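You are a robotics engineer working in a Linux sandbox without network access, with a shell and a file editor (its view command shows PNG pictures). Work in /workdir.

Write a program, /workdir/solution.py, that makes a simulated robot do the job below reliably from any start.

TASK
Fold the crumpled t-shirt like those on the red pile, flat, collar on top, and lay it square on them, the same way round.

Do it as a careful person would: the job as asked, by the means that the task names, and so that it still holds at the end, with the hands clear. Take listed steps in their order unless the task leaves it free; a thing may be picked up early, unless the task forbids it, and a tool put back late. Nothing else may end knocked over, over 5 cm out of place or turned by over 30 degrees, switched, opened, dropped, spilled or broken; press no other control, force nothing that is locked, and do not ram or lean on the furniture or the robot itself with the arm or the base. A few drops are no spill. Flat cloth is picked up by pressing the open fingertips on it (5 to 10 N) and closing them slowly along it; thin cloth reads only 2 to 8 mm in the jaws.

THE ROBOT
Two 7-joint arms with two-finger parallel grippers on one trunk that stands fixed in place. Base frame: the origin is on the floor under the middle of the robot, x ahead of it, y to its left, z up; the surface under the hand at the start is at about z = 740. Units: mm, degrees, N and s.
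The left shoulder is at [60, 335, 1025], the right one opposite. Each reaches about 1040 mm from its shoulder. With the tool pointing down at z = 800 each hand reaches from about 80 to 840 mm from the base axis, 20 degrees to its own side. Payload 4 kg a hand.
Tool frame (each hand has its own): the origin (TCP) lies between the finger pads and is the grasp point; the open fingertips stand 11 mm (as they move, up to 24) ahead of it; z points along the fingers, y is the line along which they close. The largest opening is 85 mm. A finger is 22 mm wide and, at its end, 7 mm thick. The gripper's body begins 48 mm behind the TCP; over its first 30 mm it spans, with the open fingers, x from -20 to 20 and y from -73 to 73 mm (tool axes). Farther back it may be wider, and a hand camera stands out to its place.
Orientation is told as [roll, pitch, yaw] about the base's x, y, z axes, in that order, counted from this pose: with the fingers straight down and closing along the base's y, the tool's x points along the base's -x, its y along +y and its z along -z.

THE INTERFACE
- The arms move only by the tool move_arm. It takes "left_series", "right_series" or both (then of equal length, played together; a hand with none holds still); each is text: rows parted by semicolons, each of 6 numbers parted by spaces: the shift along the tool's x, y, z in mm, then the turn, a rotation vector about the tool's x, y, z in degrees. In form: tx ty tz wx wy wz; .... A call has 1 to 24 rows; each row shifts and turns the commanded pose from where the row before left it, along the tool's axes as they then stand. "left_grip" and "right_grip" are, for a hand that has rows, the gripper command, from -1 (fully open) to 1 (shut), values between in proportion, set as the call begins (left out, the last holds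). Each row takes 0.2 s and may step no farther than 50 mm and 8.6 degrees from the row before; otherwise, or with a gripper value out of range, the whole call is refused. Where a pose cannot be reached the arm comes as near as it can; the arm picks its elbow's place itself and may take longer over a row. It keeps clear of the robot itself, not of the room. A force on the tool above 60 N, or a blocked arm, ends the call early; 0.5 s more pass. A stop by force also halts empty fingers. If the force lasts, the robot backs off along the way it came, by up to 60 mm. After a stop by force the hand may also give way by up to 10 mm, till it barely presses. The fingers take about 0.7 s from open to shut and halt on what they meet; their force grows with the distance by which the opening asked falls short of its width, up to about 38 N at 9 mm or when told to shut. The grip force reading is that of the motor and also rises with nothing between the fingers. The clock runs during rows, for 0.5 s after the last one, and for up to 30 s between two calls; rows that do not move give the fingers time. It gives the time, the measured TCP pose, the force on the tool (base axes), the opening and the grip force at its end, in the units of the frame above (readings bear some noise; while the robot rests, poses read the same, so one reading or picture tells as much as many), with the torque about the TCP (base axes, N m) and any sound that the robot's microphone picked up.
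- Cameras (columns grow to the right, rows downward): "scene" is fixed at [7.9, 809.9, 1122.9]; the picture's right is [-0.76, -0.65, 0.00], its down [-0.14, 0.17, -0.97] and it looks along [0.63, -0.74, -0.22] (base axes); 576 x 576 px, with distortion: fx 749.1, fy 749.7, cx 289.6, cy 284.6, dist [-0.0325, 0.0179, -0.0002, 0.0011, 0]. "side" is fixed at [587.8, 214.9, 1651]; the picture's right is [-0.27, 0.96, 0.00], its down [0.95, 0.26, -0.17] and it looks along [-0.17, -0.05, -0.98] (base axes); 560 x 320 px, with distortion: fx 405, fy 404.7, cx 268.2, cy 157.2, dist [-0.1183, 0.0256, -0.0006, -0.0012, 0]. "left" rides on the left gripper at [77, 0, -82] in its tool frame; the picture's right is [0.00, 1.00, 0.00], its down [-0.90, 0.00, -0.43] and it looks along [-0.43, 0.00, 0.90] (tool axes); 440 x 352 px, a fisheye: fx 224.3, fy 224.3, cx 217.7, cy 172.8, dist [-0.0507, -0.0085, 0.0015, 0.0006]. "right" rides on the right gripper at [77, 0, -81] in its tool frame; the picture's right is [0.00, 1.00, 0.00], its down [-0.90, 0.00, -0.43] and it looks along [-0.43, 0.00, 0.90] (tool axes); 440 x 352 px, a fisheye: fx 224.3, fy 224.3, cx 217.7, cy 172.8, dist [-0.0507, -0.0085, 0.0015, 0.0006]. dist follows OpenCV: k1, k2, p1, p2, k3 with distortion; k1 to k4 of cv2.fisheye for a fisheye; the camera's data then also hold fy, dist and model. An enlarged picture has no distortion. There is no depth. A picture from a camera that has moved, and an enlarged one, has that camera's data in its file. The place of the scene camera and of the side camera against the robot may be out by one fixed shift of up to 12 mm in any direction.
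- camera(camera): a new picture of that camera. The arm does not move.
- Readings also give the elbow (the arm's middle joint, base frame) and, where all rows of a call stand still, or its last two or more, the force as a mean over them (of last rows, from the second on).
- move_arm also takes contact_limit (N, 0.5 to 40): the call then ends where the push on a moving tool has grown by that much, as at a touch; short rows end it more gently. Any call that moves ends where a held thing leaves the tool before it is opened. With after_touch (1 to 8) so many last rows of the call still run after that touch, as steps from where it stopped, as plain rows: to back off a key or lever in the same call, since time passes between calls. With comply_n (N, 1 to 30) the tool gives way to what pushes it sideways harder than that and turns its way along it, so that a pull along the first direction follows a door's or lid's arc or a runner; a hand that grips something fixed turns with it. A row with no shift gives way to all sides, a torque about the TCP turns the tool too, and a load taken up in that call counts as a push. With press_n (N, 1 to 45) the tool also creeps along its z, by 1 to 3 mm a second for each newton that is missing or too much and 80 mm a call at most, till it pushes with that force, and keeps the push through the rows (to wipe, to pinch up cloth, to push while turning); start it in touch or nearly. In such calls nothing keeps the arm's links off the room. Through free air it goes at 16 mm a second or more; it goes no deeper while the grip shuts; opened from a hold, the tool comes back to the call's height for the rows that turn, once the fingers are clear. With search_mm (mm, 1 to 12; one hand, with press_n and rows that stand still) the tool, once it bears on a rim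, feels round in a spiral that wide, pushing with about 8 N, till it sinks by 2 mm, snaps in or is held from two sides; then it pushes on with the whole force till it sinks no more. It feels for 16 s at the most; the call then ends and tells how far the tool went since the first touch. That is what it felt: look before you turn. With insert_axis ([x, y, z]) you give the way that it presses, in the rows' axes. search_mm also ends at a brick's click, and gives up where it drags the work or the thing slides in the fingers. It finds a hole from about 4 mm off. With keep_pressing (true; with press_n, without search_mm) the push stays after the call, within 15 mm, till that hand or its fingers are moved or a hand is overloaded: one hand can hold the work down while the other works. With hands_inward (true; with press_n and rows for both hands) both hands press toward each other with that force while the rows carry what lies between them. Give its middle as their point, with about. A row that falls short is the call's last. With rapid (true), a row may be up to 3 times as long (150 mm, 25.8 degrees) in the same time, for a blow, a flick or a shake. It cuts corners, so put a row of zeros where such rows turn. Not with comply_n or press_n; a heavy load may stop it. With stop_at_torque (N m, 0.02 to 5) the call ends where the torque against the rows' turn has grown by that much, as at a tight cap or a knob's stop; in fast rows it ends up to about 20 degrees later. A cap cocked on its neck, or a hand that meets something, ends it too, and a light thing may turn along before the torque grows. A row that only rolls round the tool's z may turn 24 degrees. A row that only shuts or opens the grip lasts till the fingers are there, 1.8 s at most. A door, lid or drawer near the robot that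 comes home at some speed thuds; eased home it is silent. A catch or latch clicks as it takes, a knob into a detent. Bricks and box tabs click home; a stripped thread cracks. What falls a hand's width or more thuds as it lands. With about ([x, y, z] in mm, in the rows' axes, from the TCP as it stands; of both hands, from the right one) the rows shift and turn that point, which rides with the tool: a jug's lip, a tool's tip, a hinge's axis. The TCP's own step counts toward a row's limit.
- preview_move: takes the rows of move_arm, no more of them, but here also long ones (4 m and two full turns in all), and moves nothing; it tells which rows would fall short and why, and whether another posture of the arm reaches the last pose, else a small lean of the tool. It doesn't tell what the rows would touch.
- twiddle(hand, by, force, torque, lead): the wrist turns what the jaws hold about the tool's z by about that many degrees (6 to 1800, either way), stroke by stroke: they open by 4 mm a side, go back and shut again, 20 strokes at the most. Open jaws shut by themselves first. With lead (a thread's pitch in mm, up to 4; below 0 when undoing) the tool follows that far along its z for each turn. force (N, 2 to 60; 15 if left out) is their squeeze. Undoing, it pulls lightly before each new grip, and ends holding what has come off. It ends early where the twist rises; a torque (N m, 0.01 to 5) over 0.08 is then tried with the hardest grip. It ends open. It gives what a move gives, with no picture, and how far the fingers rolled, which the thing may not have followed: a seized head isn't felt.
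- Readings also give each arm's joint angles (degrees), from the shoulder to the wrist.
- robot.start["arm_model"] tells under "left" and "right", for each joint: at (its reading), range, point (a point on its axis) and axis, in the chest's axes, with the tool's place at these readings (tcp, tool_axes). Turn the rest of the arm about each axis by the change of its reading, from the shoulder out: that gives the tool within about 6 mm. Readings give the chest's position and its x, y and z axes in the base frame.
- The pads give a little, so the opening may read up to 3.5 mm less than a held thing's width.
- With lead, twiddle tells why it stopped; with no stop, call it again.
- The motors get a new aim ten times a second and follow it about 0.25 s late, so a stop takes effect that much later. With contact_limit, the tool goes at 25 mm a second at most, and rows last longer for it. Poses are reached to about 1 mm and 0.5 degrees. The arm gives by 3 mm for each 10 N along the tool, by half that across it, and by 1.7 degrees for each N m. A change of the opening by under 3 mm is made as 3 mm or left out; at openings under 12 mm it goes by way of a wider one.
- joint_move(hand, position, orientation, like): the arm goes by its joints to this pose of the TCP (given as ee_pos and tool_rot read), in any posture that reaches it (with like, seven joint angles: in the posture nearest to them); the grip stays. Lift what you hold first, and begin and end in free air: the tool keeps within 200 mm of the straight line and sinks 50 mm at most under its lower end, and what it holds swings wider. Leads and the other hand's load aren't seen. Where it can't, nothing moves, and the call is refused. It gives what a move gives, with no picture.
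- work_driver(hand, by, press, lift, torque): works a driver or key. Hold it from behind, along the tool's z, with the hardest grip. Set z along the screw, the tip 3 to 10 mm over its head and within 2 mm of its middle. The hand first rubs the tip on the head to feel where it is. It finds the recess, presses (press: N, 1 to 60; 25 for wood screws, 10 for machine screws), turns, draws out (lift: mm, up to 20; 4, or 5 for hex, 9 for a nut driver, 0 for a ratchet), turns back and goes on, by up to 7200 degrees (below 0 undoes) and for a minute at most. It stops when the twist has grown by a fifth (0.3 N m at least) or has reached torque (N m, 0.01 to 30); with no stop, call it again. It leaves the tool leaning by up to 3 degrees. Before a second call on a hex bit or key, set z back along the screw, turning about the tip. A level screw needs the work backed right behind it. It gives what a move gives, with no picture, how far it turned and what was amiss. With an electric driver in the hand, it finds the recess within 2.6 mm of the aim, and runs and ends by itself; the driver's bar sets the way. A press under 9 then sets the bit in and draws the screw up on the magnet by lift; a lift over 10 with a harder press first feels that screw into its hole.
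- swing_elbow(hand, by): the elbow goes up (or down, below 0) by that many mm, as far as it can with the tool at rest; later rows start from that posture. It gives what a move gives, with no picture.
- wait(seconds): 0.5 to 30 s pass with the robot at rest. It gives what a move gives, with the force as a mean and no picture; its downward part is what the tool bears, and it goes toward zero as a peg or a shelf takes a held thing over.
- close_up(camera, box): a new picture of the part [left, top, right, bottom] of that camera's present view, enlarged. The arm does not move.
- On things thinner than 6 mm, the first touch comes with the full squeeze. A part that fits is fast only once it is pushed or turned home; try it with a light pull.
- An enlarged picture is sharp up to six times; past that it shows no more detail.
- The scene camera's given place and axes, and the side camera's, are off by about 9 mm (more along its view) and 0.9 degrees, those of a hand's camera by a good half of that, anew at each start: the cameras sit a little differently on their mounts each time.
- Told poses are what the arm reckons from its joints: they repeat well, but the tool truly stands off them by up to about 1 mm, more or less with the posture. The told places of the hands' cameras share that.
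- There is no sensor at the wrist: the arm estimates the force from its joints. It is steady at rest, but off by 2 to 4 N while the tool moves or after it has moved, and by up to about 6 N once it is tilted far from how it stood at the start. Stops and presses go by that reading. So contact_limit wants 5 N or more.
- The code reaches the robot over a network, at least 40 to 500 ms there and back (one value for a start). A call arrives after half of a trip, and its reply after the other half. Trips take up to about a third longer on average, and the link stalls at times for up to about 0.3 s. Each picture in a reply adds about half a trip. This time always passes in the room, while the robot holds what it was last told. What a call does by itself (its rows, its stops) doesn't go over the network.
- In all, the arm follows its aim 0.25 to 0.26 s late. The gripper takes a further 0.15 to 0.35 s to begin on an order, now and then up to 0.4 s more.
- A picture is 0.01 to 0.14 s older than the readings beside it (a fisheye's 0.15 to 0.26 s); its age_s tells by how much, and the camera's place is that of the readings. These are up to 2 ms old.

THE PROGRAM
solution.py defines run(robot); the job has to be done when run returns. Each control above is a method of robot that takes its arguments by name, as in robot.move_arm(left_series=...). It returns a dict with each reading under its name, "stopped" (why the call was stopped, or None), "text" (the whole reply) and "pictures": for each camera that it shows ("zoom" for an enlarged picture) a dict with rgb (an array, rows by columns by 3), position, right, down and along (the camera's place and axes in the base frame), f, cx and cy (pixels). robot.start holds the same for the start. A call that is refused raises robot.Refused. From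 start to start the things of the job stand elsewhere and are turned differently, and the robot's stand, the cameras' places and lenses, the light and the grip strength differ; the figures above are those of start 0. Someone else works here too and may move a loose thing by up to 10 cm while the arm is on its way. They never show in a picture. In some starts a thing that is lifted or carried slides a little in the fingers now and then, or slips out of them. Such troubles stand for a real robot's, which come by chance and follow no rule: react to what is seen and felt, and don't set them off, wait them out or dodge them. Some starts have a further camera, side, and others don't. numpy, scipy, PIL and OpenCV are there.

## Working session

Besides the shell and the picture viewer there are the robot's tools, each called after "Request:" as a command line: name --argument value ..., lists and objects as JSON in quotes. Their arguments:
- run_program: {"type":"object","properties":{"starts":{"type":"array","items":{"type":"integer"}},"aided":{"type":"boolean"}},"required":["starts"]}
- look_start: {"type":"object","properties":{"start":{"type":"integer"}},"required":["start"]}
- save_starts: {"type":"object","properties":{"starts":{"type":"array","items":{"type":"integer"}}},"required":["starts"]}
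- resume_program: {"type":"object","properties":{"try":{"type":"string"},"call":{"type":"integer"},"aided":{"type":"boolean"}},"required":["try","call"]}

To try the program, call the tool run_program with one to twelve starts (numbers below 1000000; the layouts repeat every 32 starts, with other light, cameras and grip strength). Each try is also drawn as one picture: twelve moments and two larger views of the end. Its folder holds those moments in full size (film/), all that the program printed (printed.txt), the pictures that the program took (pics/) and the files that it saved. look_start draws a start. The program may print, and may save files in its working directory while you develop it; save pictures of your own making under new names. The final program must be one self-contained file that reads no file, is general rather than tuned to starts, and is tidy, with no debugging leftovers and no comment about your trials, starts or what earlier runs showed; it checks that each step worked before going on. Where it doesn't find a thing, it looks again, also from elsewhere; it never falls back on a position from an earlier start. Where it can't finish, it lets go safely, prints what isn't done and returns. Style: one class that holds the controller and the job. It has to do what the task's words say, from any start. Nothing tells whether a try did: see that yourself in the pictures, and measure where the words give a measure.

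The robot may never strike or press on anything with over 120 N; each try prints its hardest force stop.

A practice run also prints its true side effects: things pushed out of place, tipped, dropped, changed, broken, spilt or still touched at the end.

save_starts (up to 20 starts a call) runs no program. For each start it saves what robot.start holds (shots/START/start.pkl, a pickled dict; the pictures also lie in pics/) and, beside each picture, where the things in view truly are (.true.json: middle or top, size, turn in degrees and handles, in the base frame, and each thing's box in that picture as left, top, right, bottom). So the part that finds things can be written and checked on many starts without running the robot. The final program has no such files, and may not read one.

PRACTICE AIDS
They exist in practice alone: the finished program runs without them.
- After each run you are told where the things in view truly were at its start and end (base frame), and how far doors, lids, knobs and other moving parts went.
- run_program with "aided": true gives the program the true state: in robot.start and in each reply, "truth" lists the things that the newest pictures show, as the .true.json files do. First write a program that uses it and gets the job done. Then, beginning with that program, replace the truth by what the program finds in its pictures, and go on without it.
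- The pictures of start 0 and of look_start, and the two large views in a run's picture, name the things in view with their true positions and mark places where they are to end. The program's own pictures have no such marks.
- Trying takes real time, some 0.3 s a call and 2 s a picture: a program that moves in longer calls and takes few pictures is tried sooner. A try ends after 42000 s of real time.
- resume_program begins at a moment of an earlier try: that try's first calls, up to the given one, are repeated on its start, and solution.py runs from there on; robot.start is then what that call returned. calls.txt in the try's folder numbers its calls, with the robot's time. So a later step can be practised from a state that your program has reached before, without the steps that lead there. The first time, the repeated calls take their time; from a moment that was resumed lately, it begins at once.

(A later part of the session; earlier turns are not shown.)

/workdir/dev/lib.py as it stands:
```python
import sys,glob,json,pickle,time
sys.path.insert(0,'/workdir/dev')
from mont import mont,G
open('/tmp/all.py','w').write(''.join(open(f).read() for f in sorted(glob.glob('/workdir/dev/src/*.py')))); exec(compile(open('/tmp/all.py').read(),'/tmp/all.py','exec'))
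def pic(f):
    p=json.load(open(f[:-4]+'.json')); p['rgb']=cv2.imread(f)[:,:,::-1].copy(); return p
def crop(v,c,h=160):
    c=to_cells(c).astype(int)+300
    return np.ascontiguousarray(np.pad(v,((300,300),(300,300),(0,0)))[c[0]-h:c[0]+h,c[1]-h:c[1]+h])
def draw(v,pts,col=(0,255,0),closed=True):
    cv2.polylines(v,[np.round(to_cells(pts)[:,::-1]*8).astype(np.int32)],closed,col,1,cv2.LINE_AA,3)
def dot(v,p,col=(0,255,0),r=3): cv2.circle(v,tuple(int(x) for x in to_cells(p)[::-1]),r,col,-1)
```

```bash
cd /workdir && cat dev/src/c_ctl.py
```

```text
class Trouble(Exception):
    """A step didn't go as planned."""


class OutOfReach(Trouble):
    """The arms can't follow a plan."""


class OutOfTries(Exception):
    """The shirt has been handled so often that going on is of no use."""


class ShirtFolder:
    """The controller of both arms, and the job."""

    def __init__(self, robot):
        self.robot = robot
        self.state = dict(robot.start)
        self.mounts = {hand: np.zeros(6) for hand in HANDS}
        self.edges = np.array([[150.0, -350.0], [950.0, 450.0]])
        self.pile, self.pile_size, self.pile_top = None, None, TABLE + 36
        self.shirt_place, self.shirt_length, self.held = None, SHIRT_LENGTH, None
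        self.pinches, self.last_lay, self.shunned = 0, np.zeros(3), []
        self.random = np.random.default_rng(0)

    # The room

    @property
    def pile_middle(self):
        return place(self.pile, (0, self.pile_size[1] / 2))

    def pile_distance(self, points):
        """The distance of places on the table from the pile, negative on it."""
        half, depth = self.pile_size[0] / 2 + 8, self.pile_size[1] + 8
        return box_distance(within(self.pile, points), np.array([-half, -8]), np.array([half, depth]))

    def table_margin(self, points):
        return -box_distance(points, *self.edges)

    def clearance(self, points):
        """The distance of points from the table, the pile and what may stand round the table."""
        x, y, z = np.moveaxis(points, -1, 0)
        (_, right), (far, left) = self.edges
        free = np.minimum.reduce([z - TABLE, far - x, left + 220 - y, y - right + 220])
        if self.pile is None:
            return free
        return np.minimum(free, np.hypot(np.maximum(self.pile_distance(points[..., :2]), 0),
                                         np.maximum(z - self.pile_top - 6, 0)))

    # Moving the arms

    def call(self, control, **arguments):
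        try:
            reply = getattr(self.robot, control)(**arguments)
        except self.robot.Refused as refusal:
            raise Trouble(f"{control} was refused: {refusal}") from None
        self.state.update(reply)
        return reply

    def axes(self, hand):
        return Rotation.from_euler("xyz", self.state[hand + "_tool_rot"], degrees=True).as_matrix() * [-1, 1, -1]

    def pose(self, hand):
        axes = self.axes(hand)
        yaw, roll, pitch = Rotation.from_matrix(axes * [1, -1, -1]).as_euler("ZXY", degrees=True)
        return np.r_[self.state[hand + "_ee_pos"] + tip_offset(axes), yaw, -pitch, roll]

    def holds(self, hand):
        return 0.7 < self.state[hand + "_width"] < 18

    def rows_for(self, tracks, step, turn):
        """The poses, row by row, that take the hands along their tracks together."""
        stops = {}
        for hand, track in tracks.items():
            stops[hand] = np.vstack([self.pose(hand), track])
            out = heading(stops[hand][:, :2] - SHOULDER[hand][:2])
            stops[hand][:, 3] = out + wrap(stops[hand][:, 3] - out)
        stops = np.stack(list(stops.values()), 1)
        rows = []
        for a, b in zip(stops, stops[1:]):
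            for count in itertools.count(1):
                poses = np.linspace(a, b, count + 1)
                tcp, axes = tool_frame(poses)
                cosine = ((axes[1:] * axes[:-1]).sum((-1, -2)) - 1) / 2
                if length(np.diff(tcp, axis=0)).max() <= step and cosine.min() >= np.cos(np.radians(turn)):
                    break
            rows += list(poses[1:])
        return dict(zip(tracks, np.swapaxes(rows, 0, 1)))

    def series(self, rows):
        """These poses as the steps that move_arm takes."""
        arguments = {}
        for hand, poses in rows.items():
            tcp, axes = tool_frame(np.vstack([self.pose(hand), poses]))
            back = np.swapaxes(axes[:-1], 1, 2)
            shifts = (back @ np.diff(tcp, axis=0)[..., None])[..., 0]
            turns = Rotation.from_matrix(back @ axes[1:]).as_rotvec(degrees=True)
            arguments[hand + "_series"] = ";".join(" ".join(f"{v:.3f}" for v in row) for row in np.hstack([shifts, turns]))
        return arguments

    def rehearse(self, tracks):
        """Makes sure that the arms, as they stand, can follow these tracks."""
        for step in (150, 250, 500):
            rows = self.rows_for(tracks, step, step / 6)
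            if len(next(iter(rows.values()))) <= 24:
                break
        if "fall short" in self.call("preview_move", **self.series(rows))["text"]:
            raise OutOfReach("the arms would fall short")

    def move(self, tracks, step=45, opening=None, rest=0, **options):
        """Takes the hands through their poses. Returns whether a touch (contact_limit) ended it."""
        if step > 50:
            options["rapid"] = True
        if opening is not None:
            options.update({hand + "_grip": 1 - 2 * opening / 85 for hand in tracks})
        holders = [hand for hand in tracks if opening is None and self.holds(hand)]
        while True:
            rows = self.rows_for(tracks, step, 22 if step > 50 else 7.5)
            rows = {hand: np.vstack([poses] + [poses[-1:]] * rest) for hand, poses in rows.items()}
            part = {hand: poses[:24] for hand, poses in rows.items()}
            stopped = self.call("move_arm", **self.series(part), **options)["stopped"]
            if not all(map(self.holds, holders)):
                raise Trouble("the cloth slipped from the fingers")
            if stopped and "contact_limit" in options and "as was asked" in stopped:
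                return True
            if stopped:
                raise Trouble(f"the arm {stopped}")
            for hand, poses in part.items():
                if length(self.pose(hand)[:3] - poses[-1, :3]) > 16:
                    raise OutOfReach(f"the {hand} hand fell short")
            tracks, rest = {hand: poses[24:] for hand, poses in rows.items()}, 0
            if not len(next(iter(tracks.values()))):
                return False

    def grip(self, hands, opening):
        self.call("move_arm", **{hand + "_series": "0 0 0 0 0 0" for hand in hands},
                  **{hand + "_grip": 1 - 2 * opening / 85 for hand in hands})

    def parked(self, hand):
        y = np.clip(SIDE[hand] * 620, self.edges[0, 1] - 80, self.edges[1, 1] + 80)
        return np.array([430, y, TABLE + 280, SIDE[hand] * 30, 0, 0], float)

    def eased(self, tracks, give, drift=LOOSE_DRIFT):
        """Tracks turned as far as reach and clearance demand, their cost and the strain left.

        A hand without a track is taken to be parked.
        """
        count = len(next(iter(tracks.values())))
        wanted = {hand: np.array(tracks.get(hand, [self.parked(hand)] * count), float) for hand in HANDS}
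        gives = {hand: np.broadcast_to(give, (count, 3)) * float(hand in tracks) for hand in HANDS}
        poses, cost, left = ease(wanted, gives, drift, self.clearance)
        return {hand: poses[hand] for hand in tracks}, cost, left

    def plans_for(self, tracks, give, drift=LOOSE_DRIFT):
        """What eased gives for each side that the hands' cameras may be on, the best first."""
        plans = [(None, np.inf, np.inf)]
        for flips in itertools.product((False, True), repeat=len(tracks)):
            wanted = {hand: turned_round(track) if flip else np.array(track, float)
                      for (hand, track), flip in zip(tracks.items(), flips)}
            twist = [np.abs(wrap(w[:, 3] - heading(w[:, :2] - SHOULDER[hand][:2]))).max()
                     for hand, w in wanted.items()]
            if max(twist) < 170:
                poses, cost, left = self.eased(wanted, give, drift)
                plans.append((poses, cost + sum(twist) / 200, left))
        return sorted(plans, key=lambda plan: plan[1])

    def fold_plans(self, tracks, give):
        """The plans for the two tracks of a fold, whichever hand takes which, the best first."""
        return sorted((plan for order in (HANDS, HANDS[::-1])
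                       for plan in self.plans_for(dict(zip(order, tracks)), give, FOLD_DRIFT)), key=lambda plan: plan[1])

    def travel(self, goals, **options):
        """A quick move through free air; a hand without a goal is parked."""
        goals = {hand: goals.get(hand, self.parked(hand)) for hand in HANDS}
        tracks = self.rows_for({hand: [pose] for hand, pose in goals.items()}, 250, 50)
        count = len(tracks["left"])
        tracks = self.eased(tracks, np.full((count, 3), 25.0))[0]
        rows = self.rows_for(tracks, 20, 7.5)
        gap = gaps(*(arm_model(hand, rows[hand], self.clearance)[0] for hand in HANDS)).min(-1)
        if gap.min() < min(60, gap[0] - 6, gap[-1] - 6):
            raise OutOfReach("the arms would pass too near each other")
        self.move(tracks, step=135, **options)

    def bearing(self, hand, pose):
        return heading(pose[:2] - SHOULDER[hand][:2])

    def wound_up(self, hand):
        """Whether an arm's first joint has turned far away from its hand, or its wrist has flipped."""
        joints = self.state[hand + "_joint angles"]
        return abs(joints[0] + SIDE[hand] * self.bearing(hand, self.pose(hand))) > 70 or joints[5] < 0

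    def unwind(self, hand, pose):
        """Takes an arm to a pose by its joints, into the posture with the elbow up."""
        tcp, axes = tool_frame(pose)
        turn = Rotation.from_matrix(axes * [-1, 1, -1]).as_euler("xyz", degrees=True)
        out = self.bearing(hand, pose)
        self.call("joint_move", hand=hand, position=tcp.tolist(), orientation=turn.tolist(),
                  like=[float(-SIDE[hand] * out), 10, 0, 80, 0, 80, float(SIDE[hand] * wrap(out - pose[3]))])

    def rise(self, hands):
        """Lifts those of these hands that are low."""
        for hand in hands:
            if self.pose(hand)[2] < TABLE + 140:
                with suppress(Trouble):
                    self.move({hand: [np.r_[self.pose(hand)[:2], TABLE + 170, self.pose(hand)[3:]]]})

    def park(self):
        """Takes both hands aside, with the arms in their plain posture."""
        try:
            self.travel({})
        except OutOfReach:
            self.rise(HANDS)
            with suppress(Trouble):
                self.unwind("right", self.parked("right"))
        for hand in HANDS:
            if self.wound_up(hand) or length(self.pose(hand)[:3] - self.parked(hand)[:3]) > 40:
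                self.unwind(hand, self.parked(hand))

    # Handling cloth. A plan holds each hand's poses: over the pinch, at the pinch, those that
    # carry the cloth, and one that leads away after it is let go.

    def touch_down(self, poses):
        """Lowers the hands to their poses, each of them stopping early where it meets something."""
        if self.move({hand: [pose] for hand, pose in poses.items()}, step=10, contact_limit=13):
            for hand, pose in poses.items():
                if len(poses) > 1 and self.state[hand + "_ft_force"][2] < 8:
                    self.touch_down({hand: pose})

    def approach(self, plans, opening):
        """Brings the open hands over the pinches of the first plan that the arms can follow; returns that plan."""
        for plan in plans:
            self.park()
            with suppress(Trouble):
                higher = {hand: poses[:1] + [0, 0, 50, 0, 0, 0] for hand, poses in plan.items()}
                for hand, poses in self.eased(higher, 25)[0].items():
                    self.unwind(hand, poses[0])
            with suppress(OutOfReach):
                self.travel({hand: poses[0] for hand, poses in plan.items()}, opening=opening)
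                self.rehearse({hand: poses[1:-1] for hand, poses in plan.items()})
                return plan
        raise OutOfReach("the arms would fall short")

    def pinch(self, plans, opening, thickness=0):
        """Presses the open fingertips on the cloth and closes them; once more, a little aside, if they get too little.

        Returns the plan that is to be followed.
        """
        plan = self.approach(plans, opening)
        self.pinches += 1
        if self.pinches > MOST_PINCHES:
            raise OutOfTries("the shirt couldn't be folded")
        spots, rise = {hand: poses[1] for hand, poses in plan.items()}, -36
        for last in (False, True):
            self.move({hand: [np.r_[spot[:2], self.pose(hand)[2] + rise, spot[3:]]] for hand, spot in spots.items()},
                      opening=opening)
            self.touch_down(spots)
            self.grip(spots, 0)
            weak = [hand for hand in spots if not self.holds(hand) or self.state[hand + "_width"] < thickness]
            if not weak:
                return plan
            self.grip(plan if last else weak, opening)
            aside = {hand: unit(heading(spots[hand][:2] - self.shirt_place)) * (7 if thickness else -5) for hand in weak}
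            spots, rise = {hand: spots[hand] + np.r_[aside[hand], -1.5, 0, 0, 0] for hand in weak}, 20
        raise Trouble("a pinch got too little cloth")

    def leave(self, poses):
        """Takes the open hands off the cloth."""
        try:
            self.move({hand: [pose] for hand, pose in poses.items()})
        except Trouble:
            self.rise(poses)

    def lay_down(self, tracks, step, release):
        """Follows the tracks, gently to their last pose but one, lets go there and leaves by the last."""
        self.move({hand: poses[:-2] for hand, poses in tracks.items()}, step=step)
        self.move({hand: poses[-2:-1] for hand, poses in tracks.items()}, contact_limit=15)
        self.grip(tracks, release)
        self.leave({hand: poses[-1] for hand, poses in tracks.items()})

    def smooth_down(self, tracks, forward):
        """Like lay_down, but the fingers open on the cloth and stroke it forward, which undoes their pleat."""
        def short_of_end(back, up):
            return {hand: np.r_[poses[-2, :2] - back * forward, TABLE + up, poses[-2, 3:]] for hand, poses in tracks.items()}

        self.move({hand: [*poses[:-3], short_of_end(85, 65)[hand], short_of_end(22, 24)[hand]]
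                   for hand, poses in tracks.items()}, step=49)
        self.touch_down(short_of_end(36, 1))
        self.grip(tracks, 44)
        self.move({hand: [pose] for hand, pose in short_of_end(6, -1.5).items()}, contact_limit=15)
        self.leave(short_of_end(6, 70))

    # Looking

    def picture(self, hand, box=None):
        """A picture from a hand's camera, or a part of it enlarged, with the camera's true place."""
        if box is None:
            picture = dict(self.call("camera", camera=hand)["pictures"][hand])
        else:
            picture = dict(self.call("close_up", camera=hand, box=box)["pictures"]["zoom"])
        axes, mount = self.axes(hand), self.mounts[hand]
        picture["position"] = picture["position"] + axes @ mount[:3]
        for axis in ("right", "down", "along"):
            picture[axis] = Rotation.from_rotvec(axes @ mount[3:], degrees=True).apply(picture[axis])
        return picture

    def look(self, centre, half, hand=None, turn=0, slanting=False):
        """Holds a hand over a place, or short of it; returns its camera's whole picture and that place enlarged."""
        hand = hand or ("left" if centre[1] > 0 else "right")
        out, distance = self.bearing(hand, centre), length(centre - SHOULDER[hand][:2])
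        back = max(45, distance - 580, min(distance - 330, 230) if slanting else 0)
        lean = np.degrees(np.arctan2(back - 45, 520)) * unit(turn)
        pose = np.r_[centre - back * unit(out), TABLE + 440, out + turn, 18 + lean[0], -lean[1]]
        try:
            self.travel({hand: pose}, opening=85, rest=2)
        except OutOfReach:
            self.park()
            self.travel({hand: pose}, opening=85, rest=2)
        whole = self.picture(hand)
        rim = project(whole, np.c_[centre + half * unit(np.arange(0, 360, 30)), np.full(12, TABLE)])
        size = whole["rgb"].shape[1::-1]
        box = np.r_[np.clip(rim.min(0), 0, size), np.clip(rim.max(0), 0, size)]
        return whole, self.picture(hand, [int(v) for v in box])

    def survey(self):
        """Finds the pile, the table's edges and, roughly, the shirt."""
        for hand in HANDS:
            self.unwind(hand, np.array([400, SIDE[hand] * 280, TABLE + 450, 0, 28, 0], float))
        self.call("wait", seconds=0.5)
        pictures = {hand: self.picture(hand) for hand in HANDS}
        elsewhere = (self.look(np.array([550.0, y]), 300)[0] for y in (-250, 250, 1, 550))
        for group in itertools.chain([pictures.values()], ([picture] for picture in elsewhere)):
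            fits = [fit for fit in (find_pile(top_view(picture, self.pile_top)) for picture in group) if fit]
            if fits:
                break
        else:
            raise Trouble("the pile wasn't found")
        self.pile, self.pile_size, _ = min(fits, key=lambda fit: fit[2])
        views, centre = {hand: top_view(picture, TABLE) for hand, picture in pictures.items()}, self.pile_middle
        ends = [find_edge([views[hand]], centre, 1, SIDE[hand], centre[0] + [-80, 250]) for hand in HANDS[::-1]]
        self.edges = np.c_[[find_edge(views.values(), centre, 0, sign, ends) for sign in (-1, 1)], ends]
        self.calibrate()
        self.shirt_place = self.shirt_hint(pictures.values())

    def calibrate(self):
        """Finds how the hands' cameras sit, and the pile's height, from views of its print."""
        for _ in range(3):
            self.measure_pile()
            near_pile = self.pile_distance(VIEW_POINTS) < 0
            sightings = []
            for hand, turn in itertools.product(HANDS, (-70, 0, 70)):
                picture = self.look(self.pile_middle, 170, hand, turn, slanting=turn == 0)[1]
                white = cloth_and_print(top_view(picture, self.pile_top))[1] & near_pile
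                if area(white) > 500:
                    sightings.append((hand, self.axes(hand), picture["position"], np.r_[middle(white), self.pile_top]))
            if len(sightings) > 4:
                mounts, point, misfit = mount_errors(sightings)
                if misfit < 2.5:
                    self.mounts, self.pile_top = mounts, point[2]
                    break
        self.pile_size = self.measure_pile()

    def measure_pile(self):
        """Brings the pile's frame up to date from straight above; returns its size."""
        for hand, half in ((None, 190), (None, 300), ("left", 300), ("right", 300)):
            fit = find_pile(top_view(self.look(self.pile_middle, half, hand)[1], self.pile_top), self.pile_middle)
            if fit:
                before, self.pile = self.pile_middle, fit[0]
                if length(self.pile_middle - before) < 40:
                    break
        if not fit:
            raise Trouble("the pile isn't to be seen")
        return fit[1]

    def pile_shadow(self, picture, height=TABLE):
        """What the pile covers in a picture's top view at this height."""
        eye, outline = picture["position"], place(self.pile, packet_outline(*self.pile_size))
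        rims = [eye[:2] + (outline - eye[:2]) * (eye[2] - height) / (eye[2] - z) for z in (TABLE, self.pile_top)]
        return grown(filled(cv2.convexHull(np.vstack(rims).astype(np.float32))[:, 0]), 14)

    def loose_cloth(self, picture):
        """The largest piece of cloth beside the pile in a picture (or None), and the print in it."""
        cloth, white = cloth_and_print(top_view(picture, CLOTH_TOP))
        cloth &= ~self.pile_shadow(picture) & (self.table_margin(VIEW_POINTS) > -100)
        parts = regions(ndimage.binary_opening(cloth, iterations=2), 6000)
        if not parts:
            return None, white
        shirt = regions(cloth & grown(parts[0], 10), 0)[0]
        return shirt, white & shirt

    def shirt_hint(self, pictures):
        """About where these pictures show the shirt, or None."""
        found = [mask for mask in (self.loose_cloth(picture)[0] for picture in pictures) if mask is not None]
        return middle(max(found, key=area)) if found else None

    def see_shirt(self):
        """The shirt's mask and its print in a top view, seen from straight above; empty if it isn't on the table."""
        elsewhere = [np.array([self.edges[0, 0] + 330, y]) for y in np.linspace(*self.edges[:, 1], 6)[1:-1]]
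        pile_checked = False
        for _ in range(10):
            if self.shirt_place is None and not elsewhere:
                break
            centre = elsewhere.pop(0) if self.shirt_place is None else self.shirt_place
            whole, enlarged = self.look(centre, 320)
            fit = find_pile(top_view(whole, self.pile_top), self.pile_middle)
            if not pile_checked and fit and length(place(fit[0], (0, fit[1][1] / 2)) - self.pile_middle) > 30:
                pile_checked = True
                with suppress(Trouble):
                    self.measure_pile()
            self.shirt_place = self.shirt_hint([whole])
            if self.shirt_place is not None and length(self.shirt_place - centre) < 110:
                shirt, white = self.loose_cloth(enlarged)
                if shirt is None or (grown(shirt, 5) & (top_view(enlarged, CLOTH_TOP).max(-1) == 0)).any():
                    return self.loose_cloth(whole)
                return shirt, white
        return np.zeros((2,) + VIEW_SHAPE, bool)
```

```bash
cd /workdir && cat dev/src/d_job.py
```

```text
    # Laying the shirt out. A lay ends with the hands at a frame's origin, moving along its
    # heading, with the cloth behind them.

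    def crowding(self, frames, body, fringe):
        """How badly cloth lies in each frame: its body and its fringe, over an edge or by the pile."""
        total = 0
        for points, margin, scale in ((body, 22, 9), (fringe, 8, 35)):
            points = place(frames[:, None], points)
            for free in (self.table_margin(points), self.pile_distance(points) - 25):
                total = total + (np.maximum(margin - free, 0).max(-1) / scale) ** 2
        return total

    def frames_for(self, body, fringe, then):
        """The frames that have room for the cloth, and what each costs, the next steps included."""
        (near, right), (_, left) = self.edges
        frames = np.stack(np.meshgrid(np.arange(near + 24, 900, 20), np.arange(max(right, -700), min(left, 700), 15),
                                      np.arange(-180, 180, 10)), -1).reshape(-1, 3)
        frames = frames[self.table_margin(place(frames[:, None], body[::3])).min(-1) > -10]
        cost = self.crowding(frames, np.vstack([body, (body[::2] + body.mean(0)) / 2, body.mean(0)]), fringe)
        frames, cost = frames[cost < cost.min() + 40], cost[cost < cost.min() + 40]
        return frames, cost + then(frames)

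    def plan_lay(self, pinches, span, hang, room, give, flips=(False,), check=lambda frame: 0):
        """Chooses where to lay the cloth, and with which hands; returns the frame and plans for it.

        pinches holds one pinch or two, the latter with the cloth on the left of the line from
        the second to the first. room holds the frames that come into question and their costs;
        check gives a closer estimate of what the next steps cost.
        """
        frames, cost = room
        stations = np.array([(0, hang + 55, hang + 28), (0, 62, 52), (0, 12, 5), (0, 0, 70)], float)
        landing = place(frames[:, None], list(itertools.product(np.linspace(-span / 2, span / 2, 7), (0, 35, 70))))
        cost = cost + 1000 * (self.pile_distance(landing).min(-1) < 32)
        cost = cost + sum(40 * alike(frames, frame) for frame in self.shunned)
        options = []
        for order, flip in itertools.product(itertools.permutations(HANDS, len(pinches)), flips):
            across = np.array([1, -1]) * (-span if flip else span) / 2
            grasp = {hand: pinch[hand] for hand, pinch in zip(order, pinches) if hand in pinch}
            tips = {hand: raised(frames, stations + [x, 0, 0]) for hand, x in zip(order, across)}
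            if not grasp:
                continue
            turn = np.zeros(len(frames))
            if len(order) == 2:
                turn = (wrap(heading(tips["left"][:, 0] - tips["right"][:, 0]) - 90)
                        - wrap(heading(grasp["left"] - grasp["right"]) - 90))
            start = effort({hand: np.array([[*grasp[hand][:2], 0]]) for hand in order},
                           {hand: grasp[hand][2] for hand in order})
            total = cost + effort(tips)[:, :3].sum(-1) + 2 * start + (turn / 60) ** 2 + flip
            for _ in range(6):
                k = total.argmin()
                options.append((total[k], cost[k], frames[k], (grasp, {hand: tips[hand][k] for hand in order}, turn[k])))
                total = np.where(alike(frames, frames[k]), np.inf, total)
        choices = []
        for _, own, frame, way in sorted(options, key=lambda option: option[0])[:8]:
            ways = self.plans_for(self.lay_tracks(*way), give)
            _, total, left = ways[0]
            later = check(frame) if left <= MOST_STRAIN else 0
            choices.append((left > MOST_STRAIN or own > 1000, own + total / 2 + 4 * left ** 2 + later,
                            frame, workable(ways, total + 50)))
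            if left < 1.6 and later < 12:
                break
        impossible, _, frame, plans = min(choices, key=lambda choice: choice[:2])
        self.last_lay = frame
        if impossible:
            raise OutOfReach("the arms can't lay the shirt out")
        return frame, plans

    def lay_tracks(self, grasp, tips, turn):
        """The hands' poses from these pinches through these places, turning by so many degrees."""
        start, (*goal, high) = np.mean(list(grasp.values()), 0)[:2], np.mean(list(tips.values()), 0)[0]
        inward = self.shirt_place - start
        inward *= min(1, 55 / max(length(inward), 1))
        centre, high = 0.6 * (start + inward) + 0.4 * np.array(goal), high - 10
        if self.pile_distance(np.linspace(start + inward, goal, 12)).min() < 70:
            centre, high = start + inward, high + 60
        floor = self.pile_top - TABLE + 4 if self.pile_distance(start) < 0 and len(grasp) == 1 else 0
        tracks = {}
        for hand, stations in tips.items():
            spot, yaw = grasp[hand][:2], grasp[hand][2]
            midway = centre + length(spot - start) * unit(heading(spot - start) + 0.6 * turn)
            track = [(*spot, floor + 90, yaw), (*spot, floor - 0.5, yaw), (*(spot + inward - 0.04 * (spot - start)), floor + 110, yaw),
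                     (*midway, high, yaw + 0.6 * turn), *[(*s, yaw + turn) for s in stations]]
            tracks[hand] = np.c_[track, np.zeros((len(track), 2))] + [0, 0, TABLE, 0, 0, 0]
        return tracks

    def spanned(self, plan, span, part):
        """A part of a plan with the hands no farther apart than this."""
        tracks = {hand: poses[part].copy() for hand, poses in plan.items()}
        apart = tracks["left"][:, :2] - tracks["right"][:, :2]
        for hand, poses in tracks.items():
            poses[:, :2] -= SIDE[hand] * apart / 2 * np.maximum(1 - span / length(apart), 0)[:, None]
        return self.eased(tracks, LOOSE_GIVE[part])[0]

    def hang_and_lay(self, frame, plans, smooth=False):
        """Lifts the cloth with both hands, pulls it just taut between them and lays it out."""
        plan = self.pinch(plans, 32)
        apart = length(plan["left"][:, :2] - plan["right"][:, :2])
        span = min(0.95 * apart[1], apart[4])
        self.move(self.spanned(plan, span, slice(2, 5)), step=49)
        taut = self.move({hand: poses[4:5] for hand, poses in plan.items()}, step=2.8, contact_limit=6)
        span = max(span, length(self.pose("left")[:2] - self.pose("right")[:2]) - (18 if taut else 4))
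        if smooth:
            self.smooth_down(self.spanned(plan, span, slice(4, None)), unit(frame[2]))
        else:
            self.lay_down(self.spanned(plan, span, slice(4, None)), 49, 32)
        self.held, self.shirt_place = place(frame, mirrored([(span / 2, 12)])), place(frame, (0, 170))

    def pinchable(self, shirt):
        """The part of the shirt's mask where fingers have the table under them and room."""
        return shirt & (self.table_margin(VIEW_POINTS) > 8) & (self.pile_distance(VIEW_POINTS) > 22)

    def draw_out(self, pinch, in_hand=False):
        """Hangs the shirt from one pinch and lays it as a strip, whose far end is one of its corners."""
        def then(frames):
            return 2 * shared_effort(frames, [(0, 20, 150), (0, 420, 150)]).min(0)

        body = resample(mirrored([(20, -10), (70, 200), (70, 440)]), 70)
        room = self.frames_for(body, mirrored([(110, 330), (60, 520)]), then)
        frame, plans = self.plan_lay([pinch], 0, 475, room, LOOSE_GIVE)
        plan = plans[0] if in_hand else self.pinch(plans, 32)
        self.lay_down({hand: poses[4 if in_hand else 2:] for hand, poses in plan.items()}, 49, 32)
        self.held, self.shirt_place = place(frame, [(1, 0), (-1, 0)]), place(frame, (0, 230))

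    def take_back(self):
        """Draws the shirt off the pile."""
        self.shirt_place = place(self.pile, (0, 80))
        self.draw_out({hand: np.r_[self.shirt_place, self.bearing(hand, self.shirt_place)] for hand in HANDS})

    def spread(self, shirt, tips):
        """Hangs the shirt from two tips and lays it out."""
        def then(frames):
            return 2 * shared_effort(frames, mirrored([(130, 310, 0)]), 0).min(0) + (frames[:, 2] / 45) ** 2

        pinches = [find_pinch(self.pinchable(shirt), tip) for tip in tips]
        if within(np.r_[tips[0], heading(tips[0] - tips[1]) - 90], self.shirt_place)[1] < 0:
            pinches.reverse()
        body = resample(mirrored([(235, -5), (160, 60), (150, 345)]), 70)
        room = self.frames_for(body, mirrored([(255, 0), (200, 150), (150, 400)]), then)
        self.hang_and_lay(*self.plan_lay(pinches, 438, 335, room, LOOSE_GIVE, flips=(False, True)))

    def fold_effort(self, frames):
        """A quick estimate of how hard a shirt that lies flat in each of these frames is to fold and stack."""
        total = (shared_effort(frames, mirrored([(56, 225, 0)]), 90) + shared_effort(frames, mirrored([(56, 85, 280)]))
                 + sum(shared_effort(self.pile[None], mirrored([point])) for point in ((56, 20, 260), (56, 190, 50)))).min(0)
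        for side in (1, -1):
            total += (2 * shared_effort(frames, [(side * 100, down, 0) for down in (44, 410)], 0)
                      + shared_effort(frames, [(-side * 70, down, 180) for down in (44, 410)])).min(0)
        turn = wrap(frames[:, 2] - self.pile[2])
        return total + (wrap(frames[:, 2]) / 70) ** 2 + (turn / 45) ** 2 + (turn / 55) ** 4

    def fold_cost(self, frame):
        """What it costs to fold and stack a shirt that lies flat in this frame, and the greatest strain in it."""
        plans = [self.tuck_plans(frame, side, 84, 175)[0] for side in (1, -1)] + [self.stack_plans(frame)[0]]
        return sum(plan[1] for plan in plans), max(plan[2] for plan in plans)

    def lay_flat(self, shirt, tips, by_hem):
        """Hangs the shirt from its hem or its shoulders and lays it, the same side up, where it can be folded.

        tips holds the shirt's left corner and its right one. Returns the frame meant for the shirt.
        """
        sign, held, span, hang = (-1, SHIRT_LENGTH - 7, 297, 415) if by_hem else (1, 70, 324, 350)

        def collar(frames):
            return np.append(place(frames, (0, -sign * held)), frames[..., 2:] + 180 * by_hem, -1)

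        pinches = [find_pinch(self.pinchable(shirt), tip, heading(tips[0] - tips[1])) for tip in tips[::sign]]
        body, sleeves = resample(tucked(OUTLINE, 160, 160), 60), mirrored(HALF_OUTLINE[5:8])
        room = self.frames_for(sign * (body - [0, held]), sign * (sleeves - [0, held]),
                               lambda frames: self.fold_effort(collar(frames)))
        frame, plans = self.plan_lay(pinches, span, hang, room, NEAT_GIVE, check=lambda frame: self.fold_cost(collar(frame))[0])
        self.hang_and_lay(frame, plans, smooth=True)
        return collar(frame)

    def nearest_tips(self, shirt, points):
        edge = contour(self.pinchable(shirt))
        return edge[length(edge[:, None] - points).argmin(0)]

    def turn_over(self, shirt, frame):
        """Hangs the flat shirt from one side and lays it with its other face up; returns the frame meant for it."""
        choices = []
        for side in (1, -1):
            ends = (np.array([SLEEVE_TIP, HALF_OUTLINE[-1]]) * [side, 1])[::-side]
            tips = self.nearest_tips(shirt, place(frame, ends))
            cost = shared_effort(frame[None], np.c_[ends, [100, 100]]).min() + length(tips - place(frame, ends)).sum() / 40
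            choices.append((cost, tips))
        pinches = [find_pinch(self.pinchable(shirt), tip) for tip in min(choices, key=lambda choice: choice[0])[1]]
        first, second = (pinch["left"][:2] for pinch in pinches)
        held = np.r_[(first + second) / 2, heading(first - second) - 90]

        def laid(points):
            return within(held, place(frame, points)) * [-1, 1] + [0, 12]

        def then(frames):
            total = 0
            for down, weight in ((415, 2), (70, 1)):
                left, right = np.swapaxes(raised(frames, np.c_[laid([(-140, down), (140, down)]), [0, 0]]), 0, 1)
                up = heading(left - right) - 90
                total += weight * np.minimum(effort({"left": left, "right": right}, dict.fromkeys(HANDS, up)), 25)
            return total + (wrap(up) / 50) ** 2

        room = self.frames_for(laid(resample(tucked(OUTLINE, 150, 150), 60)), laid(mirrored(HALF_OUTLINE[6:8])), then)
        goal, plans = self.plan_lay(pinches, length(first - second) + 10, 405, room, LOOSE_GIVE, flips=(True,))
        self.hang_and_lay(goal, plans)
        collar, hem = place(goal, laid([(0, 0), (0, SHIRT_LENGTH)]))
        return np.r_[collar, heading(collar - hem)]
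```

```bash
cd /workdir && cat dev/src/e_job.py
```

```text
    # Opening the shirt out

    def fitted(self, shirt, frame, lines):
        """The shirt's frame, length and fold lines, and the errors along its body's outline."""
        def visible(points):
            return (self.table_margin(points) > 6) & (self.pile_distance(points) > 35)

        return fit_outline(shirt, frame, lines, visible)

    def fit_whole(self, shirt, white, hem, meant):
        """The frame of the shirt if it lies spread out (else None), and by how far it isn't flat with its print up."""
        guesses = [] if meant is None else [meant]
        if hem is not None:
            up = heading(hem[0] - hem[1]) - 90
            guesses.append(np.r_[hem.mean(0) + SHIRT_LENGTH * unit(up), up])
        fits = [fit for fit in (self.fitted(shirt, guess, {}) for guess in guesses) if np.percentile(fit[3], 70) < 16]
        if not fits:
            return None, np.inf
        frame, self.shirt_length, _, errors = min(fits, key=lambda fit: fit[3].mean())
        aside = abs(within(frame, middle(white))[0]) if area(white) > 2000 else np.inf
        return frame, max(np.percentile(errors, 90), aside, (SHIRT_LENGTH - self.shirt_length) / 2)

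    def sharpest_tip(self, shirt):
        edge = contour(self.pinchable(shirt))
        tips = np.c_[edge, np.full(len(edge), 100)]
        reach = np.minimum(*(effort({hand: tips}) for hand in HANDS))
        score = corners(edge)[1] + 0.4 * length(edge - middle(shirt)) - 8 * reach - 100 * (self.pile_distance(edge) < 35)
        return edge[score.argmax()]

    def far_tips(self, shirt):
        """The tip that hung lowest from the line last held, and the tip farthest from that."""
        edge = contour(self.pinchable(shirt))
        depth = length(edge[:, None] - np.linspace(*self.held, 12)).min(-1)
        sharp = 0.25 * corners(edge)[1]
        first = edge[(depth + sharp).argmax()]
        return first, edge[(length(edge - first) + sharp).argmax()]

    def outer_tips(self, shirt, frame):
        """The two tips that reach out farthest to the sides, well away from the hem: the sleeves."""
        edge = contour(self.pinchable(shirt))
        across, down = within(frame, edge).T
        return [edge[(side * across - 0.5 * np.maximum(down, SLEEVE_TIP[1])).argmax()] for side in (1, -1)]

    def any_spot(self, shirt):
        spots = VIEW_POINTS[self.pinchable(shirt)]
        return spots[self.random.integers(len(spots))]

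    def open_out(self):
        """Works on the shirt till it lies flat with its print up; returns its frame.

        Hung from any point, its lowest point is a corner. Hung from two corners in turn, it soon
        hangs from its sleeves, which frees the hem; hung from the hem, it frees the collar.
        """
        meant, steps, setbacks = None, [], 0
        while setbacks < 7:
            shirt, white = self.see_shirt()
            step, hem, frame = "take back", None, None
            if area(self.pinchable(shirt)) > 12000:
                hem = find_hem(shirt, meant)
                frame, misfit = self.fit_whole(shirt, white, hem, meant)
                if setbacks and hem is None and frame is not None:
                    hem = self.nearest_tips(shirt, place(frame, mirrored([HALF_OUTLINE[-1]])))
                flat_lays = sum(done in FLAT_LAYS for done in steps)
                if steps and steps[-1] in FLAT_LAYS and misfit < 8 + 2 * flat_lays:
                    if self.can_fold(frame):
                        return frame
                    self.shunned.append(self.last_lay)
                step = self.next_step(steps, shirt, white, hem, frame)
                if flat_lays >= 8 or setbacks >= (2 if frame is None else 4):
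                    step = "draw out"
                elif setbacks >= 2:
                    step = "shoulders" if step == "hem" else "hem"
            elif setbacks >= 2:
                raise OutOfTries("the shirt is out of sight or out of reach")
            try:
                meant, setbacks = self.take_step(step, shirt, hem, meant if frame is None else frame, setbacks), 0
                steps = [] if step in ("take back", "draw out") else steps + [step]
            except Trouble as trouble:
                setbacks += 1
                if self.recover(trouble):
                    meant, steps = None, []
        raise Trouble("the shirt couldn't be laid flat")

    def next_step(self, steps, shirt, white, hem, frame):
        """What to do with the shirt as it lies, after these steps since it was last drawn out."""
        last = steps[-1] if steps else None
        if frame is not None and area(white) < 400 and last in FLAT_LAYS:
            # Too little cloth shows where the shirt has been flattened from the side.
            return "turn over" if area(shirt) > 116000 else "draw out"
        if hem is not None and last != "hem" and (frame is not None or len(steps) < 12):
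            return "hem"
        if frame is not None:
            return "shoulders"
        patience = 6 if area(shirt) > 72000 else 4
        return "spread" if self.held is not None and steps.count("spread") < patience else "draw out"

    def take_step(self, step, shirt, hem, frame, setbacks):
        """Handles the shirt, which lies about in that frame if one is known. Returns the frame meant for it, or None."""
        if step == "hem":
            return self.lay_flat(shirt, hem, by_hem=True)
        if step == "shoulders":
            return self.lay_flat(shirt, self.nearest_tips(shirt, place(frame, mirrored([SHOULDER_SEAM]))), by_hem=False)
        if step == "turn over":
            return self.turn_over(shirt, frame)
        if step == "spread":
            self.spread(shirt, self.far_tips(shirt) if frame is None else self.outer_tips(shirt, frame))
        elif step == "draw out":
            tip = (self.any_spot(shirt) if setbacks >= 2 else
                   self.sharpest_tip(shirt) if self.held is None else self.far_tips(shirt)[0])
            self.draw_out(find_pinch(self.pinchable(shirt), tip))
        else:
            self.take_back()
        return None

    def recover(self, trouble):
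        """Frees the hands after a step that failed. Returns whether cloth was laid down."""
        print(f"A step failed: {trouble}.")
        if isinstance(trouble, OutOfReach):
            self.shunned.append(self.last_lay)
        return self.let_go()

    def let_go(self):
        """Frees and parks both hands, laying down what they hold. Returns whether they held cloth."""
        holder = min(filter(self.holds, HANDS), default=None,
                     key=lambda hand: length(self.pose(hand)[:2] - SHOULDER[hand][:2]))
        self.grip([hand for hand in HANDS if hand != holder], 45)
        self.rise(HANDS)
        if holder:
            with suppress(Trouble):
                self.unwind(OTHER[holder], self.parked(OTHER[holder]))
            self.put_down(holder)
        with suppress(Trouble):
            self.park()
        return holder is not None

    def put_down(self, hand):
        """Lays the shirt that hangs from this hand out as a strip, or else lowers it on a free place."""
        spots = np.linspace(self.edges[0] + 250, (self.edges[0, 0] + 250, self.edges[1, 1] - 250), 30)
        spot = spots[(np.abs(spots[:, 1] - SIDE[hand] * 280) + 9 * np.maximum(170 - self.pile_distance(spots), 0)).argmin()]
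        high, low = self.eased({hand: [(*spot, TABLE + up, self.bearing(hand, spot), 0, 0) for up in (470, 60)]}, 40)[0][hand]
        self.held, self.shirt_place = None, spot
        with suppress(Trouble):
            self.unwind(hand, high)
            self.draw_out({hand: high[[0, 1, 3]]}, in_hand=True)
        if self.holds(hand):
            with suppress(Trouble):
                self.travel({hand: low})
        self.grip([hand], 45)
        self.rise([hand])

    # Folding

    def tuck_plans(self, frame, side, line, height):
        """Plans to lift the shirt along a line and lay it back so that the side beyond ends up under."""
        path = [(0, 90, 0), (0, -0.5, 0), (-0.8 * height, height, 0), (-0.95 * height, height - 5, 0),
                (-65, 55, 20), (-15, 20, 30), (20, 6, 30), (10, 70, 15)]
        tracks = [[(*place(frame, (side * (line + wider + out), down)), TABLE + up, frame[2], 0, -side * roll)
                   for out, up, roll in path] for wider, down in ((-2, 44), (2, self.shirt_length - 17))]
        return self.fold_plans(tracks, [(14, 45, roll) for roll in (10, 0, 30, 30, 20, 20, 20, 40)])

    def stack_plans(self, strip):
        """Plans to lift the strip across its middle and lay it on the pile so that its lower half ends up under."""
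        fold, top = self.pile_size[1] - 2, self.pile_top + 6
        goal = np.r_[self.pile[:2], strip[2] + wrap(self.pile[2] - strip[2])]
        path = [(strip, fold, TABLE + 90, 0), (strip, fold, TABLE - 1, 0), (strip, fold - 85, TABLE + 125, 12),
                (strip, fold - 130, top + 235, 25), (goal, -17, top + 225, 25), (goal, -7, top + 195, 25),
                (goal, 96, top + 150, 25), (goal, 160, top + 60, 25), (goal, fold - 32, top + 8, 35), (goal, fold - 9, top + 60, 25)]
        tracks = [[(*place(at, (side * 56, down)), z, at[2] + 90, 0, -lean) for at, down, z, lean in path] for side in (1, -1)]
        return self.fold_plans(tracks, [(10, 17, roll) for roll in (10, 4, 30, 40, 45, 45, 40, 35, 30, 40)])

    def can_fold(self, frame):
        """Whether the arms can fold a shirt that lies flat in this frame, and bring it onto the pile."""
        if self.fold_cost(frame)[1] <= MOST_STRAIN:
            with suppress(OutOfReach):
                self.approach(workable(self.stack_plans(frame), 60 + 40 * len(self.shunned)), 70)
                return True
        return False

    def fold(self, options, opening, thickness=0):
        """Carries out the best of these plans that the arms can follow."""
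        plan = self.pinch(workable(options, options[0][1] + 70, 1.5 * MOST_STRAIN), opening, thickness)
        self.held = None
        self.lay_down({hand: poses[2:] for hand, poses in plan.items()}, 35, 24)

    def fold_sides(self, frame):
        """Tucks both sides under; returns the frame in the middle of the strip that is left."""
        lines, half = {}, self.pile_size[0] / 2 - 5
        first = min((1, -1), key=lambda side: length(place(frame, (side * 150, 200)) - self.pile_middle))
        for side, height in ((first, 190), (-first, 165)):
            line = half - 2 - 0.5 * (lines[first] - half) if lines else half
            self.fold(self.tuck_plans(frame, side, line, height), 30)
            shirt, white = self.see_shirt()
            if area(white) < 2000:
                raise Trouble("the print isn't on top after a tuck")
            frame, self.shirt_length, lines, errors = self.fitted(
                shirt, np.r_[place(frame, (side * 15, 0)), frame[2]], {**lines, side: line})
            if np.percentile(errors, 90) > 14 or abs(lines[side] - half) > 20:
                raise Trouble("a side didn't fold under neatly")
        return np.r_[place(frame, ((lines[1] - lines[-1]) / 2, 0)), frame[2]]

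    def inspect(self):
        """How far the shirt on the pile is off in each respect, as shares of what may pass."""
        picture = self.look(self.pile_middle, 230)[1]
        white = cloth_and_print(top_view(picture, self.pile_top + 30))[1] & (self.pile_distance(VIEW_POINTS) < 0)
        if area(white) < 2000:
            return {"its print isn't on top": np.inf}
        view = top_view(picture, self.pile_top + 15)
        shirt, bare = shirt_and_pile(view, white)
        frame, size, _ = fit_packet(shirt, self.pile_middle, [self.pile[2]])
        edge, wanted = contour(shirt), self.pile_size + 6
        own, on_pile = within(frame, edge), within(self.pile, edge) - [0, self.pile_size[1] / 2]
        missing = edge_distance(shirt)(place(frame, resample(packet_outline(*size), 6)))
        plain = box_distance(within(frame, VIEW_POINTS), size * [-0.5, 0.28], size * [0.5, 1]) < -14
        return {"its size is off": np.abs([size - wanted, np.ptp(own, axis=0) - wanted - 4]).max() / 20,
                "a part sticks out": box_distance(own, size * [-0.5, 0], size * [0.5, 1]).max() / 13,
                "it isn't square": missing.max() / 18,
                "it isn't smooth": unevenness(view, shirt & plain & ~grown(white, 7)) / 0.07,
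                "its collar isn't in the middle": abs(within(frame, middle(white))[0]) / 14,
                "its edges are off": np.abs([on_pile.min(0) + wanted / 2, on_pile.max(0) - wanted / 2]).max() / 20,
                "it lies askew": abs(wrap(frame[2] - self.pile[2])) / 7,
                "the pile has moved": area(bare & ~self.pile_shadow(picture, self.pile_top + 15)) / 1000}

    def work(self):
        """Does the job, starting afresh where a step fails. Returns what is still amiss, or None."""
        self.survey()
        for _ in range(12):
            try:
                strip = self.fold_sides(self.open_out())
                self.measure_pile()
                # A thin pinch has missed the side that is tucked under, which would fall open.
                self.fold(self.stack_plans(strip), 70, thickness=5.8 if self.pinches < LAST_CHANCE else 0)
                self.shirt_place = None
                # The margin of safety is given up bit by bit as the chances for a better fold run out.
                passes = min(0.87 + self.pinches / 150, 1.15)
                amiss = ", ".join(flaw for flaw, share in self.inspect().items() if share > passes)
                if not amiss or self.pinches > LAST_CHANCE:
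                    break
                print(f"The fold isn't neat enough: {amiss}.")
            except Trouble as trouble:
                amiss = str(trouble)
                self.recover(trouble)
        return amiss or None
```

```bash
cd /workdir && ls runs/032_start108 && cat runs/032_start108/printed.txt && python3 dev/end.py 'runs/032_*'; cat dev/ed.py; cat dev/end.py
```

```text
calls.txt
film
film.png
pics
printed.txt
solution.py
The shirt lies folded on the pile.
start108 pile moved [ 0. -0.] 0.1 size-189x229 [ -9. -16.] edges R,collar [  0. -13.] L,fold [-9. -3.] out 8 turn -0.5 print [ -6. 130.]
start109 pile moved [ 0. -0.] 0.4 size-189x229 [  9. -15.] edges R,collar [ 3. -9.] L,fold [ 7. -6.] out 10 turn -1.2 print [  6. 127.]
start110 pile moved [0. 0.] 0.3 size-189x229 [-11. -10.] edges R,collar [-10.  -8.] L,fold [-1. -3.] out 10 turn -0.5 print [  6. 124.]
runs/032_start111 NOT DONE
start112 pile moved [0. 0.] 0.0 size-189x229 [  7. -10.] edges R,collar [-2. -3.] L,fold [ 9. -7.] out 6 turn -0.0 print [  7. 126.]
start113 pile moved [-0. -0.] 0.0 size-189x229 [  5. -16.] edges R,collar [ 8. -7.] L,fold [-3. -8.] out 9 turn -2.2 print [ -6. 125.]
start114 pile moved [0. 0.] -0.3 size-189x229 [  9. -11.] edges R,collar [-1. -1.] L,fold [10. -8.] out 10 turn 1.7 print [ -5. 122.]
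start115 pile moved [ 0. -0.] 0.1 size-189x229 [ -4. -12.] edges R,collar [-0. -6.] L,fold [-4. -6.] out 5 turn 0.5 print [  8. 130.]
start116 pile moved [1. 1.] -0.1 size-189x229 [ -6. -11.] edges R,collar [-2. -8.] L,fold [-3. -3.] out 6 turn 0.0 print [  5. 120.]
start117 pile moved [-0.  0.] -0.0 size-189x229 [ -7. -12.] edges R,collar [-11.  -1.] L,fold [  4. -10.] out 11 turn 1.4 print [  2. 124.]
start118 pile moved [-1.  0.] -0.4 size-189x229 [ 2. -9.] edges R,collar [-3.  0.] L,fold [ 5. -9.] out 9 turn 1.0 print [ -9. 122.]
start119 pile moved [0. 0.] 0.1 size-189x229 [ -6. -12.] edges R,collar [ -9. -11.] L,fold [ 2. -0.] out 6 turn 0.3 print [  3. 127.]
def sub(f,a,b,n=1):
    p='/workdir/dev/src/'+f.removesuffix('.py')+'.py'; s=open(p).read(); assert s.count(a)>=1,(f,a); assert n is None or s.count(a)==n,(f,a,s.count(a)); open(p,'w').write(s.replace(a,b))
def cut(f,a,z,b):
    p='/workdir/dev/src/'+f.removesuffix('.py')+'.py'; s=open(p).read(); i=s.index(a); j=s.index(z,i+1) if z else len(s); open(p,'w').write(s[:i]+b+s[j:])
from lib import *
def zooms(d): return G(d+'/pics/*zoom.png')
def pile_of(f,near=None):
    return find_pile(top_view(pic(f),779),near)
def fview(fr,size,p,h,half=165,g=0.8):
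    k=int(2*half/g); I=np.indices((k,k)); P=place(fr,np.dstack([half-g*I[1],size[1]/2-half+g*I[0]]))
    px=project(p,np.dstack([P,np.full((k,k),h)])).astype(np.float32); v=cv2.remap(np.ascontiguousarray(p['rgb'][:,:,::-1]),px[...,0],px[...,1],cv2.INTER_CUBIC)
    v=cv2.convertScaleAbs(v,alpha=1.3); o=packet_outline(*size); q=np.c_[(half-o[:,0])/g,(o[:,1]+half-size[1]/2)/g]
    cv2.polylines(v,[q.round().astype(np.int32)],True,(0,255,0),1,cv2.LINE_AA); return v
if __name__=='__main__':
    T=[];L=[]
    for d in G(sys.argv[1]):
        if 'Not done' in open(d+'/printed.txt').read(): print(d,'NOT DONE'); continue
        Z=zooms(d); f0=pile_of(Z[7]); mid=lambda f:place(f[0],(0,f[1][1]/2)); f1=pile_of(Z[-2],mid(f0)); p=pic(Z[-1])
        if f1 is None: print(d,'no pile in last but one'); f1=f0
        fr,size=f1[:2]; view=top_view(p,797)
        white=cloth_and_print(view)[1]&(box_distance(within(fr,VIEW_POINTS),np.array([-95,0]),np.array([95,225]))<0)
        shirt,bare=shirt_and_pile(view,white); e=contour(shirt); o=within(fr,e)-[0,size[1]/2]
        own,sz,_=fit_packet(shirt,mid(f1),[fr[2]]); q=within(own,e); h=np.array([189,229])/2
        print(d[9:],'pile moved',(mid(f1)-mid(f0)).round(),round(wrap(fr[2]-f0[0][2]),1),'size-189x229',(np.ptp(q,axis=0)-2*h).round(),'edges R,collar',(-o.min(0)-h).round(),'L,fold',(o.max(0)-h).round(),'out',round(box_distance(q,sz*[-.5,0],sz*[.5,1]).max()),'turn',round(wrap(own[2]-fr[2]),1),'print',within(own,middle(white)).round())
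        T.append(fview(fr,size,p,797)); L.append(d[9:])
    mont(T,4,labels=L,scale=float(sys.argv[2]) if len(sys.argv)>2 else 1)
```

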